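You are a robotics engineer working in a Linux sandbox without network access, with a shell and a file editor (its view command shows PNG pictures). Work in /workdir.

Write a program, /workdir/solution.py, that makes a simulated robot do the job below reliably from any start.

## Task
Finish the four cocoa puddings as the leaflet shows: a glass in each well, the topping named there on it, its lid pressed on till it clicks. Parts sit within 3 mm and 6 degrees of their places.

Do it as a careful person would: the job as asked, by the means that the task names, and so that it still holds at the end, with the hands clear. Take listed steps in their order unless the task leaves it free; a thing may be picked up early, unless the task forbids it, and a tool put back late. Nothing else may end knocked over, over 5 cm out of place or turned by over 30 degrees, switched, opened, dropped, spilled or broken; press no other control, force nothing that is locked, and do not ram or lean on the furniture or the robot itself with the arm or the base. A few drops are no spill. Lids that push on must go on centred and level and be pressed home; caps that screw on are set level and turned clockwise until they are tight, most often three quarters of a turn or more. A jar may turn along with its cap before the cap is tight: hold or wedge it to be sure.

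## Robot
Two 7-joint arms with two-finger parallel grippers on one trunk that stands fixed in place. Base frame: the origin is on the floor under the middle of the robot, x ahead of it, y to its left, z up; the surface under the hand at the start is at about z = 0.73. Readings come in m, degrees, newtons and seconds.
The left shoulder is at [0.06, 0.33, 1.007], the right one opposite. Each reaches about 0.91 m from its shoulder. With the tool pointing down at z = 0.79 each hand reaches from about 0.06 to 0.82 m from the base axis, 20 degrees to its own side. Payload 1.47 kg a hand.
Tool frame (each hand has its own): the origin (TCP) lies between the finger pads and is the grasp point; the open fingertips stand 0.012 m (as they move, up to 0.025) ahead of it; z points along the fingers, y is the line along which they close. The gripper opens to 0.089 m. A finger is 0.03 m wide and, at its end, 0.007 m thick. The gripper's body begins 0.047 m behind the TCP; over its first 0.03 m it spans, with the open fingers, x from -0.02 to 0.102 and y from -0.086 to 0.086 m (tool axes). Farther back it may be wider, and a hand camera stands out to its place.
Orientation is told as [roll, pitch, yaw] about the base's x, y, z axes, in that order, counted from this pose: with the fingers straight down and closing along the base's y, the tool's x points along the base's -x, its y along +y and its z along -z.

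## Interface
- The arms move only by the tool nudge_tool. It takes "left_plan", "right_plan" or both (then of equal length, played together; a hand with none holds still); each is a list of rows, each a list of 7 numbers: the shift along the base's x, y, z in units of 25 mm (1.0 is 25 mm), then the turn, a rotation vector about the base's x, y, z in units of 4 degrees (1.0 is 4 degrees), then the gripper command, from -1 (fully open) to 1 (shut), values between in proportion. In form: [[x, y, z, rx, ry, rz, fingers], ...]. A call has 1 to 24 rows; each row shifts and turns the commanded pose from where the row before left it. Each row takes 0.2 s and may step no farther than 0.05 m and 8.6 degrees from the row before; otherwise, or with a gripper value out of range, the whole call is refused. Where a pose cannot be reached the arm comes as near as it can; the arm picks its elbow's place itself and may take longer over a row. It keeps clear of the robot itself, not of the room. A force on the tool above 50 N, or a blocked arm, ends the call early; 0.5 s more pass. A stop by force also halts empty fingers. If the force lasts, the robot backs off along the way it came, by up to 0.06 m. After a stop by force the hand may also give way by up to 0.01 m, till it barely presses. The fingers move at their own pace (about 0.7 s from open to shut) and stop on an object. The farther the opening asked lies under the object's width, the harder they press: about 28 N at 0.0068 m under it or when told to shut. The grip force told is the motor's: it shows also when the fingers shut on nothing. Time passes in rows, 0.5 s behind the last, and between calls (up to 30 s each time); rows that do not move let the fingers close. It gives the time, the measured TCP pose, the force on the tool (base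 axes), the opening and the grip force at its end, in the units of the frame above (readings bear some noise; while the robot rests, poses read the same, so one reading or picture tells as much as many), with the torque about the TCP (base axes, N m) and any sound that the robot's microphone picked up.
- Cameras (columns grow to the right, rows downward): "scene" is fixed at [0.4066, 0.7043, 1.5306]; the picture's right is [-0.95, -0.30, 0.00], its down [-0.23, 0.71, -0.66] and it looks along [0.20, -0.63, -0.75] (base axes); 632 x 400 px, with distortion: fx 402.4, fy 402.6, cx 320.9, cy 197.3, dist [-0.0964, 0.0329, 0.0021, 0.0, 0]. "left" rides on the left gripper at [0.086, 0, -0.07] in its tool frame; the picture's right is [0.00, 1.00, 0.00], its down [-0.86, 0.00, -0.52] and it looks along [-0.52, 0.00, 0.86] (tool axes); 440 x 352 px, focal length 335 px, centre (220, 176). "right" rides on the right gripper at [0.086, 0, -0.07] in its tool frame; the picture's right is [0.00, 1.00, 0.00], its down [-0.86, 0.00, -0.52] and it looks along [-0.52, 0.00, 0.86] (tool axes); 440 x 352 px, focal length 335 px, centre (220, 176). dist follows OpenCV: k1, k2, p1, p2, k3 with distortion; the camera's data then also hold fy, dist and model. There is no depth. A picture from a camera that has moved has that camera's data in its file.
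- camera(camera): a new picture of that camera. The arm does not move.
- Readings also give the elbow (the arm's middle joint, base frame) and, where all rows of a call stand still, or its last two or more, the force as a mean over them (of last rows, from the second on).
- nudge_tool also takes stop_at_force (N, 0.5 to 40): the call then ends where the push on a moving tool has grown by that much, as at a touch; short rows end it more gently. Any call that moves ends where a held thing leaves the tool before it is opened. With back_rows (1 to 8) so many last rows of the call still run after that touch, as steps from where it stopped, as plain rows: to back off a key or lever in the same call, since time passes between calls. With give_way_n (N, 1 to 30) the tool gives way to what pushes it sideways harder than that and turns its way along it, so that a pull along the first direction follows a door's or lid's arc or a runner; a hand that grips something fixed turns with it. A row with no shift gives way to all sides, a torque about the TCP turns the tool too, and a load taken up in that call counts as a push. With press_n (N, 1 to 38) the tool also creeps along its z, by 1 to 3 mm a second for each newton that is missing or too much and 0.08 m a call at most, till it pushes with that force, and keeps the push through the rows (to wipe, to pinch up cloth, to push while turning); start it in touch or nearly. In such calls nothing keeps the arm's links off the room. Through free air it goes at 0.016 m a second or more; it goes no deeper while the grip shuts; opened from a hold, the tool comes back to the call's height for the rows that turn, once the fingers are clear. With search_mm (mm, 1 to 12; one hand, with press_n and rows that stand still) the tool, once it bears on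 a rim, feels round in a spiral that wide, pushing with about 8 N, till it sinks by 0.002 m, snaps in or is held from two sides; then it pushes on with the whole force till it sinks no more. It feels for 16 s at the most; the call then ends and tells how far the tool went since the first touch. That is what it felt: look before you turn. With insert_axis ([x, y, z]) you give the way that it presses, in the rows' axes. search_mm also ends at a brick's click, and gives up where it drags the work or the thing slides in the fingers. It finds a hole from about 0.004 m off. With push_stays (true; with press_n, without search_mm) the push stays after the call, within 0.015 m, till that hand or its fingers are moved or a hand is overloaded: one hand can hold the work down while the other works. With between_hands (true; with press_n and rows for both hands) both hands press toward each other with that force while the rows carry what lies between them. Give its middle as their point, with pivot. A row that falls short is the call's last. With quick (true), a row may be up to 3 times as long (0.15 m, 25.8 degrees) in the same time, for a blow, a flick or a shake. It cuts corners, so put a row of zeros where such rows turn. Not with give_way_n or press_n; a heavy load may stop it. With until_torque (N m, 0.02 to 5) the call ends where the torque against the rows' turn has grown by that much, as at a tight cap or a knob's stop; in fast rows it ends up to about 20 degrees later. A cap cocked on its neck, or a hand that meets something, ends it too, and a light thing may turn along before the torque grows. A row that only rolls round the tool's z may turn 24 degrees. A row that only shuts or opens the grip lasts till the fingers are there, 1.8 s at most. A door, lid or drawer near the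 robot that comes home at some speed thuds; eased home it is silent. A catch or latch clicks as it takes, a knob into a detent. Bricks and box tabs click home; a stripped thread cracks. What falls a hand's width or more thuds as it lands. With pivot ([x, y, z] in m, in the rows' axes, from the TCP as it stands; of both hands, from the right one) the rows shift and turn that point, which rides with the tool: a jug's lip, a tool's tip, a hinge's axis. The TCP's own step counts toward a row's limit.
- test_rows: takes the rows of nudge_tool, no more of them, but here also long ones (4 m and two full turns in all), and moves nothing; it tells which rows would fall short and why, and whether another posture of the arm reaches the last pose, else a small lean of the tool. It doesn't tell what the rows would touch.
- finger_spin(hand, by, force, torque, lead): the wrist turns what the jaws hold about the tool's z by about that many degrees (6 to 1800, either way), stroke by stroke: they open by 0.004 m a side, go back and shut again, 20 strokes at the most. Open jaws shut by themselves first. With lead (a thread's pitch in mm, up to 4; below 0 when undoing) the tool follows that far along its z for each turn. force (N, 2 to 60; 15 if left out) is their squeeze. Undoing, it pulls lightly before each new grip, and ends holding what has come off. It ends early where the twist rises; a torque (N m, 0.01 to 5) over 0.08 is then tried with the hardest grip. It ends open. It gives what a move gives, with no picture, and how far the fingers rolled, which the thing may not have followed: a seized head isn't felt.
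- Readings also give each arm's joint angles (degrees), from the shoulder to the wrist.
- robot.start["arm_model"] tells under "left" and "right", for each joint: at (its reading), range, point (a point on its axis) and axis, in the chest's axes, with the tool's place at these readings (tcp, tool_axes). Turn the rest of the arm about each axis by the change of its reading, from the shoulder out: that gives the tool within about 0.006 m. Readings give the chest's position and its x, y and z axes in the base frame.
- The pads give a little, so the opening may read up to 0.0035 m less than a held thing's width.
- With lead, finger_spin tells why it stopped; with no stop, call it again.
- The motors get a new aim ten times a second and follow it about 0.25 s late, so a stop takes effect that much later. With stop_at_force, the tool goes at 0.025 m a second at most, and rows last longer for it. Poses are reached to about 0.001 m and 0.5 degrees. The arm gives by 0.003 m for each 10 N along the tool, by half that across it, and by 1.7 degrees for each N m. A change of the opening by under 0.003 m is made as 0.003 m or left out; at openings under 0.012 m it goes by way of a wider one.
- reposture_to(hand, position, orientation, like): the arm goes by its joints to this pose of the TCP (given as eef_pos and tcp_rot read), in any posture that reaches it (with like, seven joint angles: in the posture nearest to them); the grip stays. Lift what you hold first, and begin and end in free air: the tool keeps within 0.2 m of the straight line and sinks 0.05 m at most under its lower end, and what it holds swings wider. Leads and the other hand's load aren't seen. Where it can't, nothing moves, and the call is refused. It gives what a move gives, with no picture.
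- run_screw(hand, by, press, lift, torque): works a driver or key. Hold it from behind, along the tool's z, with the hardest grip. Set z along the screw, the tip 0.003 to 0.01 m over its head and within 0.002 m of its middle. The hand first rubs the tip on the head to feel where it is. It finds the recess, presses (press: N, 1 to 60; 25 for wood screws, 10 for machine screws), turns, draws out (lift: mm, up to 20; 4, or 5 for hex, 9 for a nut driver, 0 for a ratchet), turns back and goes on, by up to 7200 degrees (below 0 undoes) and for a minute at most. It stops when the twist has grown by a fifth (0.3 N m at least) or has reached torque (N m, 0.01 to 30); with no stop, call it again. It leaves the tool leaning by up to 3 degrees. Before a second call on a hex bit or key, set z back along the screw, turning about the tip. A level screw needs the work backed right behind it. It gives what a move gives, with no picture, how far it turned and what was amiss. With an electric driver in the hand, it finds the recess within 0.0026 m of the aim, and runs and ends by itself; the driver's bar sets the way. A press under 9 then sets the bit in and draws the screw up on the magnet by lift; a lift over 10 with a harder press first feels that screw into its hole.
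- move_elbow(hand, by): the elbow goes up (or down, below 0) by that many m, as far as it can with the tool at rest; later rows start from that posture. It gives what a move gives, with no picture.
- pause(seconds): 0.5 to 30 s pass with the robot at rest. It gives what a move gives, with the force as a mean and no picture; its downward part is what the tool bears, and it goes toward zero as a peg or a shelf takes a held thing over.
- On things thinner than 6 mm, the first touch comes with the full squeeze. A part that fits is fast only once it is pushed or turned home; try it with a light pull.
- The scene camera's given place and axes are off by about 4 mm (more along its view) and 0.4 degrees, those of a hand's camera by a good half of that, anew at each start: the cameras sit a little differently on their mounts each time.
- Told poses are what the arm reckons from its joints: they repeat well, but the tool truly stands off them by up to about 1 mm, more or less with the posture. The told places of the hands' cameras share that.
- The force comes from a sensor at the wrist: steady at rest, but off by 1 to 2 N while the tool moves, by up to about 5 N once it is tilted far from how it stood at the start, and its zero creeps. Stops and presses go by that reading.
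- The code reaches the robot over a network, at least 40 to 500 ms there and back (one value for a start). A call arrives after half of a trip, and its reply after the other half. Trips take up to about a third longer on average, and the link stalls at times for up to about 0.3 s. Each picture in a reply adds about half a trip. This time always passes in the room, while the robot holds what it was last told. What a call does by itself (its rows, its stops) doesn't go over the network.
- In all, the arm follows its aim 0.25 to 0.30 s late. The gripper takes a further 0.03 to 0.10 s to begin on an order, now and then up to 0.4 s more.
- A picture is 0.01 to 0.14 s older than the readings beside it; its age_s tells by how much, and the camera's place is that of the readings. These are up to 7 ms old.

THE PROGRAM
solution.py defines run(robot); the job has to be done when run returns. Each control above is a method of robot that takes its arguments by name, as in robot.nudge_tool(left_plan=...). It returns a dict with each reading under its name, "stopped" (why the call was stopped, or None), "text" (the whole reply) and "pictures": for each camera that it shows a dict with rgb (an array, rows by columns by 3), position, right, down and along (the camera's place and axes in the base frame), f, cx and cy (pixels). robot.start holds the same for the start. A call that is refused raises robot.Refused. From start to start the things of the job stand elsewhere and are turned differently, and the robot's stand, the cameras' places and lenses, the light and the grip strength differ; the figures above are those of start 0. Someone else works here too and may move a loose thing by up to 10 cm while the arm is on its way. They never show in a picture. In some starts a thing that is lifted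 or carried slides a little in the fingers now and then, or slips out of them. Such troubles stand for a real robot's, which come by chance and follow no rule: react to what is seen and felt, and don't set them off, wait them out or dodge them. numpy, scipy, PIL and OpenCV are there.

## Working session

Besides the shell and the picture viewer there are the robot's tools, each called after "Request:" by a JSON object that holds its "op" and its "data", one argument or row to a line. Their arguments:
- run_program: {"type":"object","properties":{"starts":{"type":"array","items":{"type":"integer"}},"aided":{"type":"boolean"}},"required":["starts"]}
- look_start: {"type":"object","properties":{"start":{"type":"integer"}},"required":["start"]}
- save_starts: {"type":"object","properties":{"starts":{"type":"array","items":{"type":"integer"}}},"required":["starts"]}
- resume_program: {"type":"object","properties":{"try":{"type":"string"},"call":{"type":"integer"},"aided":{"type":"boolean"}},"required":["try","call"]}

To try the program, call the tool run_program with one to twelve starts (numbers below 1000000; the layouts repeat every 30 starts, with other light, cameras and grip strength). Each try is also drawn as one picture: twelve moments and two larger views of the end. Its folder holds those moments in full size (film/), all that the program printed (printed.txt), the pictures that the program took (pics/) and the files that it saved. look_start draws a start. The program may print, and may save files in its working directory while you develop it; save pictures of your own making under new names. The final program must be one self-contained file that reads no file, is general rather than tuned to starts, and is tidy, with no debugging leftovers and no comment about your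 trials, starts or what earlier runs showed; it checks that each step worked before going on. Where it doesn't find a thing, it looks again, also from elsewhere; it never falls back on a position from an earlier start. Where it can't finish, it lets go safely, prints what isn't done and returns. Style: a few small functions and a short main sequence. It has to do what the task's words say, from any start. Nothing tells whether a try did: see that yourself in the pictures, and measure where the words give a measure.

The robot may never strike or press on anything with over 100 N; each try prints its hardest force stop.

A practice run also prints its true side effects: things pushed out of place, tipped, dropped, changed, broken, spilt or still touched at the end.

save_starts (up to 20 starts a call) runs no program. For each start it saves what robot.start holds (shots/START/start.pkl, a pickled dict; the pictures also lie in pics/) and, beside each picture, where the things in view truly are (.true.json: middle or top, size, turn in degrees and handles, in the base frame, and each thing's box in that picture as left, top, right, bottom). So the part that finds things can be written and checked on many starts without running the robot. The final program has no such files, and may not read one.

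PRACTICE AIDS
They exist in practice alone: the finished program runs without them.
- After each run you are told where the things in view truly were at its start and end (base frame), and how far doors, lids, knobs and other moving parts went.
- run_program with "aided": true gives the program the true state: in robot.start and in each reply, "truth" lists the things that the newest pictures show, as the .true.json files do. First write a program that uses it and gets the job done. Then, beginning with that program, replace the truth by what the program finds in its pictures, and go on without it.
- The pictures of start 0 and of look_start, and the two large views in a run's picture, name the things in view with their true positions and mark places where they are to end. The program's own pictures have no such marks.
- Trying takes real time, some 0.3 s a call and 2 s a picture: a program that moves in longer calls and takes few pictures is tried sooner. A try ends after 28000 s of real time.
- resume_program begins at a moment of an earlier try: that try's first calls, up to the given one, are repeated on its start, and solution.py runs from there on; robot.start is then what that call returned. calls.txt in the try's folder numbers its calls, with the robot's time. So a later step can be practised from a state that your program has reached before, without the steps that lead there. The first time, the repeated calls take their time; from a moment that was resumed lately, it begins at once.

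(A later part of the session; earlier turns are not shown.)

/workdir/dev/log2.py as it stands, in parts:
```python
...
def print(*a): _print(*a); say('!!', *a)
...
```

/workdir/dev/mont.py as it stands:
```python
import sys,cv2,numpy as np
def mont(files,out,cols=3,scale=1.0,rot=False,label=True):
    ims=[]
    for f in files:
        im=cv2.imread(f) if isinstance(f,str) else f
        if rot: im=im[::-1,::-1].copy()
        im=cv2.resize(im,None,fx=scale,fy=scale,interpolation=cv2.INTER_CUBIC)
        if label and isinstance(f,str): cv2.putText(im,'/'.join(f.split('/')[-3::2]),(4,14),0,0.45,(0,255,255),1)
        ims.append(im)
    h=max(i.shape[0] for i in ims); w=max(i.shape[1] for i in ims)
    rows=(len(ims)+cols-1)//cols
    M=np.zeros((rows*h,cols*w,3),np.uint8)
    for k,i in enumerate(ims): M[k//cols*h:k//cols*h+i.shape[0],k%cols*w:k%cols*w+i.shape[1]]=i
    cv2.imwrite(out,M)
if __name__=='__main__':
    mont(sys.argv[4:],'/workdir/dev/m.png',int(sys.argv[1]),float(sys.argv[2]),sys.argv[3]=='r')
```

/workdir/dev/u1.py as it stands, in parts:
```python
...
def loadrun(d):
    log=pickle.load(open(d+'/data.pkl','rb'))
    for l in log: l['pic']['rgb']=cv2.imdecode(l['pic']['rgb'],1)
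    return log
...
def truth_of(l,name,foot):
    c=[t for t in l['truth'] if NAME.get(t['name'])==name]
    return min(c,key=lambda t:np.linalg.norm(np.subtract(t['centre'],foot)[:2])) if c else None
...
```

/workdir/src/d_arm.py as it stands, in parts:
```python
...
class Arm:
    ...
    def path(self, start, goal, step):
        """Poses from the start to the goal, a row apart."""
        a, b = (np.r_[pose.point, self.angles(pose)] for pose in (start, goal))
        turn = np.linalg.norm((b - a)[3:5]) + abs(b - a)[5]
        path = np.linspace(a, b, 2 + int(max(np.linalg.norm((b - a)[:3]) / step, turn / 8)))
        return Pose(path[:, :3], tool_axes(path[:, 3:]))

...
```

```bash
cd /workdir && awk '/== glass well 3/,/== truffle/' runs/013_start18/dev.txt | cut -c1-170
```

```text
== glass well 3 t=874.1 call 530
 inspect#105 l [0.683 0.366 0.74 ] lean 0 round 1.00 mis 0.32 n108 err [-0.5 -1.4  0. ] T0
  MOVE call 538 cost 0.5 left [0 0 0] -> [-30   0   0] at [0.6  0.07 0.79] hold [ 0. -5.]
  refit#108 near d [-1.4  0.4] mis 0.66 n36 err [-1.9 -1.1  0. ] T0
  gripped 51.5 16.9N q [-3 41  0 88  0 51 -3]
  carried foot z 0.820 51.5 15.8N
  refit#109 held d [ 4.4 -4.2] mis 0.92 n11 err [ 2.9 -2.9  3.7] T0
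  block d [-0.6 -0.3] share 0.43 err [-0.9 -1.2]
   [555] nudge_tool stopped in row 4 (left hand): the force on the tool changed by as much as was asked; the commanded pose now li  [2.3, -0.3, -1.3]
  let go foot [0.602 0.068 0.759] lean 0 F [ 2.3 -0.3 -1.3] q [17 35 11 96 -8 50  1]
 inspect#110 l [0.599 0.072 0.749] lean 21 round 0.39 mis 0.77 n105 err [ 0.2 -0.4  0.8] T20
  staging way (array([330.   ,  15.   ,   0.   ,   0.005]), np.int64(15), np.float64(0.036), np.float64(0.09))
  MOVE call 567 cost 0.8 left [-30  -6   2] -> [-40  15   0] at [0.41 0.06 0.78] hold [-0. -5.]
  refit#113 near d [-0.7  0.2] mis 0.35 n36 err [-0.5 -0.2  0.8] T20
  gripped 51.5 17.7N q [25 42  2 84 -4 60 -1]
   [582] nudge_tool stopped in row 9 (left hand): the held thing left the tool; the commanded pose is now the measured one  [0.5, 0.2, -0.4]
!! glass: it slipped out of the fingers
  let go foot [0.452 0.064 0.777] lean 5 F [ 0.5  0.2 -0.4] q [ 26   8   8 136   0  26  -4]
!! glass: the glass does not show where it is looked for
SURVEY 9 [  0.639   0.112 269.609] [('lid', 538, -322), ('lid', 806, -194), ('lid', 642, -104), ('lid', 690, -202), ('gla', 518, -14), ('str', 748, -32), ('mac', 680, -24
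 inspect#129 l [0.509 0.004 0.726] lean 14 round 0.52 mis 1.15 n62 err [ 1.   0.9 -6. ] T77
  staging way (array([70.   , 15.   ,  0.   ,  0.005]), np.int64(15), np.float64(0.036), np.float64(0.09))
  MOVE call 628 cost 0.7 right [71  2 -4] -> [50 15  0] at [0.41 0.06 0.78] hold [-0. -5.]
  refit#132 near d [ 4.  -3.5] mis 0.81 n16 err [ 5.  -2.7 -6. ] T77
   [637] nudge_tool stopped in row 19 (right hand): the force on the tool changed by as much as was asked; the commanded pose now   [-0.3, -0.7, -0.2]
!! glass: the right hand met something on its way
  let go foot [0.509 0.004 0.726] lean 14 F [-0.3 -0.7 -0.2] q [ 19  30  20 110 -20  39 -19]
!! glass: what is seen does not look like the glass
SURVEY 9 [  0.639   0.112 269.402] [('lid', 538, -322), ('lid', 802, -186), ('lid', 688, -202), ('lid', 642, -104), ('gla', 522, 12), ('str', 750, -30), ('mac', 680, -24)
 inspect#148 l [0.501 0.008 0.723] lean 14 round 0.50 mis 1.13 n57 err [-0.8  1.9 -8.7] T77
  staging way (array([40.   ,  0.   ,  0.   ,  0.005]), np.int64(0), np.float64(0.036), np.float64(0.0))
  MOVE call 685 cost 0.5 right [ 40 -14   0] -> [50  0  0] at [0.41 0.06 0.78] hold [ 0. -5.]
  refit#151 near d [ 3.5 -1.6] mis 0.51 n15 err [ 2.7  0.2 -8.7] T77
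   [694] nudge_tool stopped in row 14 (right hand): the force on the tool changed by as much as was asked; the commanded pose now   [-0.8, -1.0, 0.2]
!! glass: the right hand met something on its way
  let go foot [0.501 0.008 0.723] lean 14 F [-0.8 -1.   0.2] q [ 28  42  13  83 -10  70   3]
 inspect#152 l [0.501 0.001 0.732] lean 19 round 0.51 mis 1.04 n52 err [-0.3 -2.1 -0.7] T77
  staging way (array([60.   ,  5.   ,  0.   ,  0.005]), np.int64(5), np.float64(0.036), np.float64(0.010000000000000002))
  MOVE call 708 cost 0.6 right [ 60 -14   4] -> [50  5  0] at [0.41 0.06 0.78] hold [-0. -5.]
  refit#155 near d [3.8 2.9] mis 0.67 n18 err [ 3.5  0.8 -0.7] T77
   [721] nudge_tool stopped in row 23 (right hand): the force on the tool changed by as much as was asked; the commanded pose now   [-0.6, -1.2, 0.6]
!! glass: the right hand met something on its way
  let go foot [0.501 0.001 0.732] lean 19 F [-0.6 -1.2  0.6] q [ 29  43  12  83 -11  70 -16]
 inspect#156 l [0.5   0.001 0.732] lean 19 round 0.49 mis 1.24 n57 err [-0.3 -2.1 -0.4] T77
  staging way (array([50.   , 20.   ,  0.   ,  0.005]), np.int64(20), np.float64(0.036), np.float64(0.16000000000000003))
  MOVE call 734 cost 0.5 right [50  1  0] -> [50 20  0] at [0.41 0.06 0.78] hold [ 0. -5.]
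  refit#159 near d [0.6 1.8] mis 0.76 n17 err [ 0.3 -0.3 -0.4] T77
   [745] nudge_tool stopped in row 17 (right hand): the force on the tool changed by as much as was asked; the commanded pose now   [-0.2, -0.9, -0.6]
!! glass: the right hand met something on its way
  let go foot [0.5   0.001 0.732] lean 19 F [-0.2 -0.9 -0.6] q [ 22  30  16 107 -12  43  -5]
 inspect#160 l [0.499 0.004 0.732] lean 19 round 0.50 mis 1.10 n54 err [ 0.  -1.5 -0.1] T77
  staging way (array([30.   , 20.   ,  0.   ,  0.005]), np.int64(20), np.float64(0.036), np.float64(0.16000000000000003))
  MOVE call 758 cost 0.6 right [31  2 -5] -> [50 20  0] at [0.41 0.06 0.78] hold [-0. -5.]
  refit#163 near d [-0.1  1.1] mis 0.87 n17 err [-0.  -0.4 -0.1] T77
   [767] nudge_tool stopped in row 19 (right hand): the force on the tool changed by as much as was asked; the commanded pose now   [-0.7, -0.6, 0.3]
!! glass: the right hand met something on its way
  let go foot [0.499 0.004 0.732] lean 19 F [-0.7 -0.6  0.3] q [ 22  31  19 106 -20  45  22]
 inspect#164 l [0.501 0.004 0.731] lean 17 round 0.51 mis 1.17 n58 err [ 0.1 -1.2  0.2] T78
  staging way (array([0.   , 0.   , 0.   , 0.005]), np.int64(0), np.float64(0.036), np.float64(0.0))
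  MOVE call 781 cost 0.8 right [ -1 -10 -13] -> [50  0  0] at [0.41 0.06 0.78] hold [ 0. -5.]
  refit#167 near d [1.6 1.2] mis 0.50 n14 err [ 1.7 -0.1  0.2] T78
  gripped 62.0 27.9N q [38 44  2 82 -6 70 42]
  carried foot z 0.775 62.0 28.1N
  let go foot [0.41 0.06 0.73] lean 0 F [-0.5 -0.7 -1.9] q [ 35  26  14 115 -10  40   5]
   FAILED
!! Not done: the glass of the truffle pudding
== meringue well 1 t=1345.7 call 803
 inspect#168 r [ 0.722 -0.127  0.74 ] lean 0 round 1.00 mis 0.21 n108 err [-0.  -0.7  0. ] T0
  MOVE call 814 cost 3.6 right [20 30  0] -> [30 30  0] at [0.7  0.07 0.83] hold [-12.  -1.]
  refit#171 near d [0.2 0.3] mis 0.20 n36 err [ 0.2 -0.4  0. ] T0
  gripped 23.8 1.7N q [  0  46  16  99 -37   9  24]
  carried foot z 0.844 23.8 1.7N
  refit#172 held d [ 2.4 -1.3] mis 0.54 n10 err [ 1.6 -1.2  0.4] T0
  block d [-0.7  0.1] share 0.78 err [-0.4 -0.8]
  let go foot [0.695 0.068 0.794] lean 1 F [-0.1 -0.4 -0.7] q [ 13  50  24  82 -39  25  27]
 inspect#173 l [0.692 0.069 0.794] lean 0 round 0.93 mis 0.26 n108 err [-0.4 -0.9  0. ] T0
  block d [0.5 0.4] share 0.65 err [ 0.1 -0.4]
  OFFSET 5.1 [-5.   1.1  0. ]
  staging way (array([350.   ,  15.   ,  -0.012,   0.003]), np.int64(15), np.float64(0.0065), np.float64(0.09))
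  MOVE call 851 cost 6.5 left [-10  15   0] -> [-40  15   0] at [ 0.51 -0.06  0.77] hold [-12.  -2.]
  refit#176 near d [ 0.5 -0.1] mis 0.28 n36 err [ 0.1 -1.   0. ] T0
  gripped 23.8 2.9N q [24 42 -1 86 -4 38 16]
  carried foot z 0.819 23.8 3.5N
  let go foot [ 0.51 -0.06  0.74] lean 0 F [ 0.7  0.4 -0.2] q [ 34  33   7 112 -11  21   9]
 inspect#177 r [ 0.51  -0.061  0.74 ] lean 0 round 1.00 mis 0.19 n108 err [ 0.  -0.6  0. ] T0
  MOVE call 880 cost 3.2 left [-40  35   0] -> [-20  35   0] at [0.69 0.07 0.83] hold [-12.  -3.]
  refit#180 near d [-0.3 -0.9] mis 0.25 n36 err [-0.3 -1.5  0. ] T0
  gripped 24.1 1.3N q [ 44  32  -4 128  -6 -15   7]
  carried foot z 0.845 24.1 1.4N
  refit#181 held d [-0.4  0.3] mis 0.73 n16 err [ 0.6 -1.  -0.1] T1
  block d [-0.3 -0.3] share 0.80 err [-0.2 -0.7]
  let go foot [0.697 0.068 0.794] lean 0 F [ 0.4  0.2 -0.2] q [ 25  36  -3 107  -3   2   6]
 inspect#182 l [0.696 0.067 0.794] lean 0 round 1.00 mis 0.28 n108 err [ 0.1 -1.2  0. ] T0
  block d [0.3 0.1] share 0.64 err [ 0.2 -0.6]
  OFFSET 1.1 [-0.6 -1.   0. ]
== strawberry well 0 t=1542.3 call 923
 inspect#185 r [ 0.749 -0.031  0.74 ] lean 0 round 0.95 mis 0.21 n108 err [-0.1 -0.4  0. ] T0
  MOVE call 934 cost 4.7 left [-20  30   0] -> [-20  30   0] at [0.7  0.16 0.83] hold [-12.  -3.]
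  refit#188 near d [-0.4 -0.8] mis 0.32 n36 err [-0.5 -1.2  0. ] T0
  gripped 24.8 1.5N q [29 59 -1 71 -8 20 16]
  carried foot z 0.845 24.8 0.5N
  refit#189 held d [-0.  -0.5] mis 0.36 n29 err [-0.1 -0.9  0. ] T0
  block d [-0.4 -0.4] share 0.79 err [-0.2 -1. ]
  let go foot [0.697 0.155 0.794] lean 0 F [0.4 0.3 0.1] q [ 10  32   6 110   2   8  -8]
 inspect#190 l [0.697 0.155 0.794] lean 0 round 0.82 mis 0.50 n108 err [-0.3 -1.3  0. ] T0
  block d [0.1 0.1] share 0.58 err [-0.1 -0.9]
  OFFSET 1.0 [-0.7 -0.8  0. ]
== truffle well 3 t=1624.7 call 970
```

```bash
cd /workdir && cat > dev/v1.py <<'E'
from u1 import *
log=loadrun(sys.argv[1])
ims=[log[int(i)]['pic']['rgb'][:,:,::-1].copy() for i in sys.argv[3:]]
mont(ims,'dev/m.png',int(sys.argv[2]),1.0)
E
python3 dev/v1.py runs/013_start18 3 16 25 33 68 242 243
```

```text
(no output)
```

View /workdir/dev/m.png

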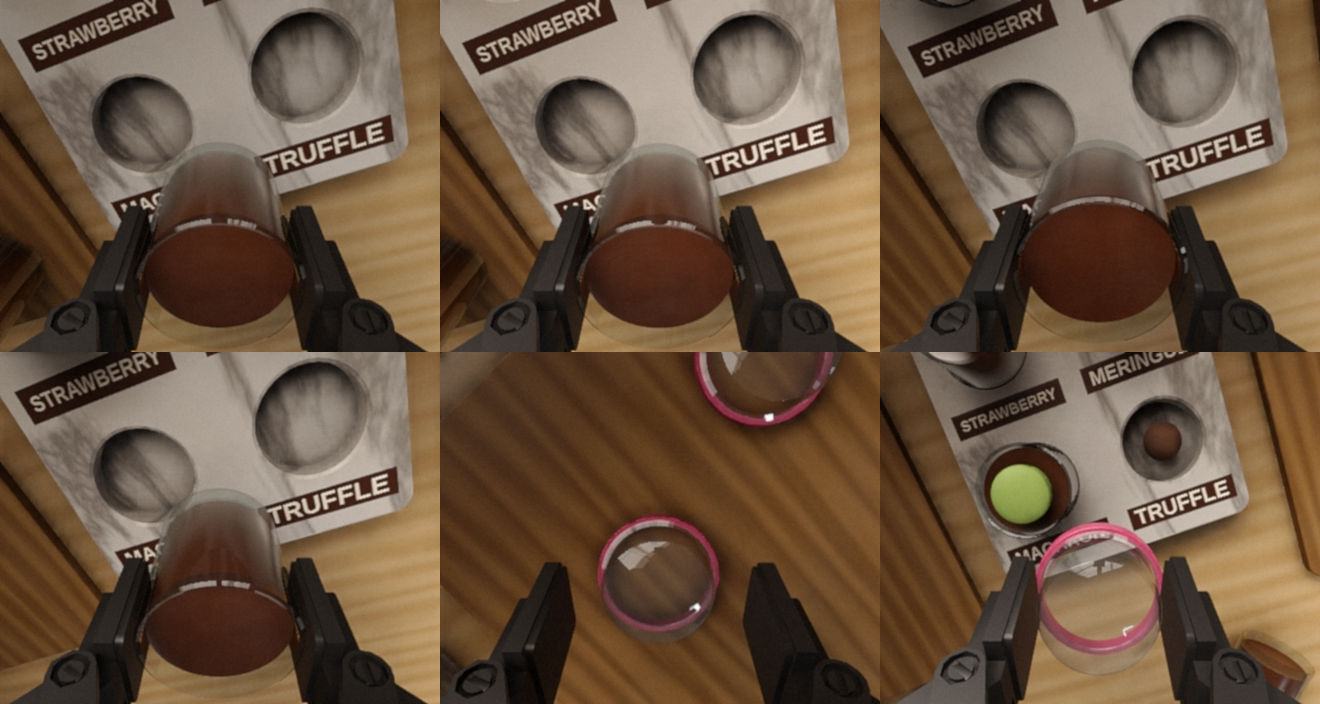

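```bash
cd /workdir && python3 dev/v1.py runs/013_start18 3 129 130 131 84 85 86 && sed -n '1230,1240p;1552,1558p' runs/013_start18/calls.txt | cut -c1-200; python3 - <<'E'
import sys; sys.path.insert(0,'dev')
from u1 import *
log=loadrun('runs/013_start18')
for i in (108,109,129,167,242,243,241):
    l=log[i]; t=truth_of(l,l['name'],l['foot']); print(i,l['tag'],t, ((np.array(t['centre'])-l['p'])@l['R']*1000).round(1))
E
```

```text
1230 2090.5 s nudge_tool
1231 2092.8 s nudge_tool
1232 2093.6 s nudge_tool
1233 2094.4 s nudge_tool
1234 2095.2 s nudge_tool
1235 2096.4 s nudge_tool
1236 2099.0 s nudge_tool
1237 2100.7 s nudge_tool
1238 2102.5 s nudge_tool
1239 2103.6 s nudge_tool
1240 2104.9 s nudge_tool
1552 2673.8 s nudge_tool
1553 2676.4 s nudge_tool
1554 2679.1 s nudge_tool
1555 2681.2 s nudge_tool
1556 2682.2 s nudge_tool
1557 2683.8 s nudge_tool
1558 2685.0 s nudge_tool
108 near {'name': 'glass of cocoa pudding', 'centre': [0.683, 0.367, 0.771], 'size': [0.052, 0.052, 0.062], 'yaw': 50.0, 'tilt': 0, 'foot_top_z': [0.74, 0.802]} [ 0.5 -1.4 58.5]
109 held {'name': 'glass of cocoa pudding', 'centre': [0.576, 0.129, 0.847], 'size': [0.052, 0.052, 0.062], 'yaw': 16.0, 'tilt': 0, 'foot_top_z': [0.816, 0.878]} [ 2.   0.4 25.9]
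129 close {'name': 'glass of cocoa pudding', 'centre': [0.508, 0.01, 0.762], 'size': [0.052, 0.052, 0.062], 'yaw': 9.0, 'tilt': 77, 'foot_top_z': [0.726, 0.797]} [ -8.9  24.4 124.9]
167 near {'name': 'glass of cocoa pudding', 'centre': [0.506, 0.012, 0.761], 'size': [0.052, 0.052, 0.062], 'yaw': 4.0, 'tilt': 78, 'foot_top_z': [0.726, 0.797]} [ 8.9 -0.9 74.9]
242 near {'name': 'dome lid', 'centre': [0.641, -0.103, 0.757], 'size': [0.059, 0.059, 0.034], 'yaw': 128.0, 'tilt': 0, 'foot_top_z': [0.74, 0.773]} [-16.4  -0.4  44.6]
243 held {'name': 'dome lid', 'centre': [0.552, 0.132, 0.854], 'size': [0.059, 0.059, 0.034], 'yaw': 145.0, 'tilt': 2, 'foot_top_z': [0.836, 0.873]} [-9.9  0.2 25. ]
241 close {'name': 'dome lid', 'centre': [0.641, -0.103, 0.757], 'size': [0.059, 0.059, 0.034], 'yaw': 128.0, 'tilt': 0, 'foot_top_z': [0.74, 0.773]} [ 2.3  0.4 75.6]
```

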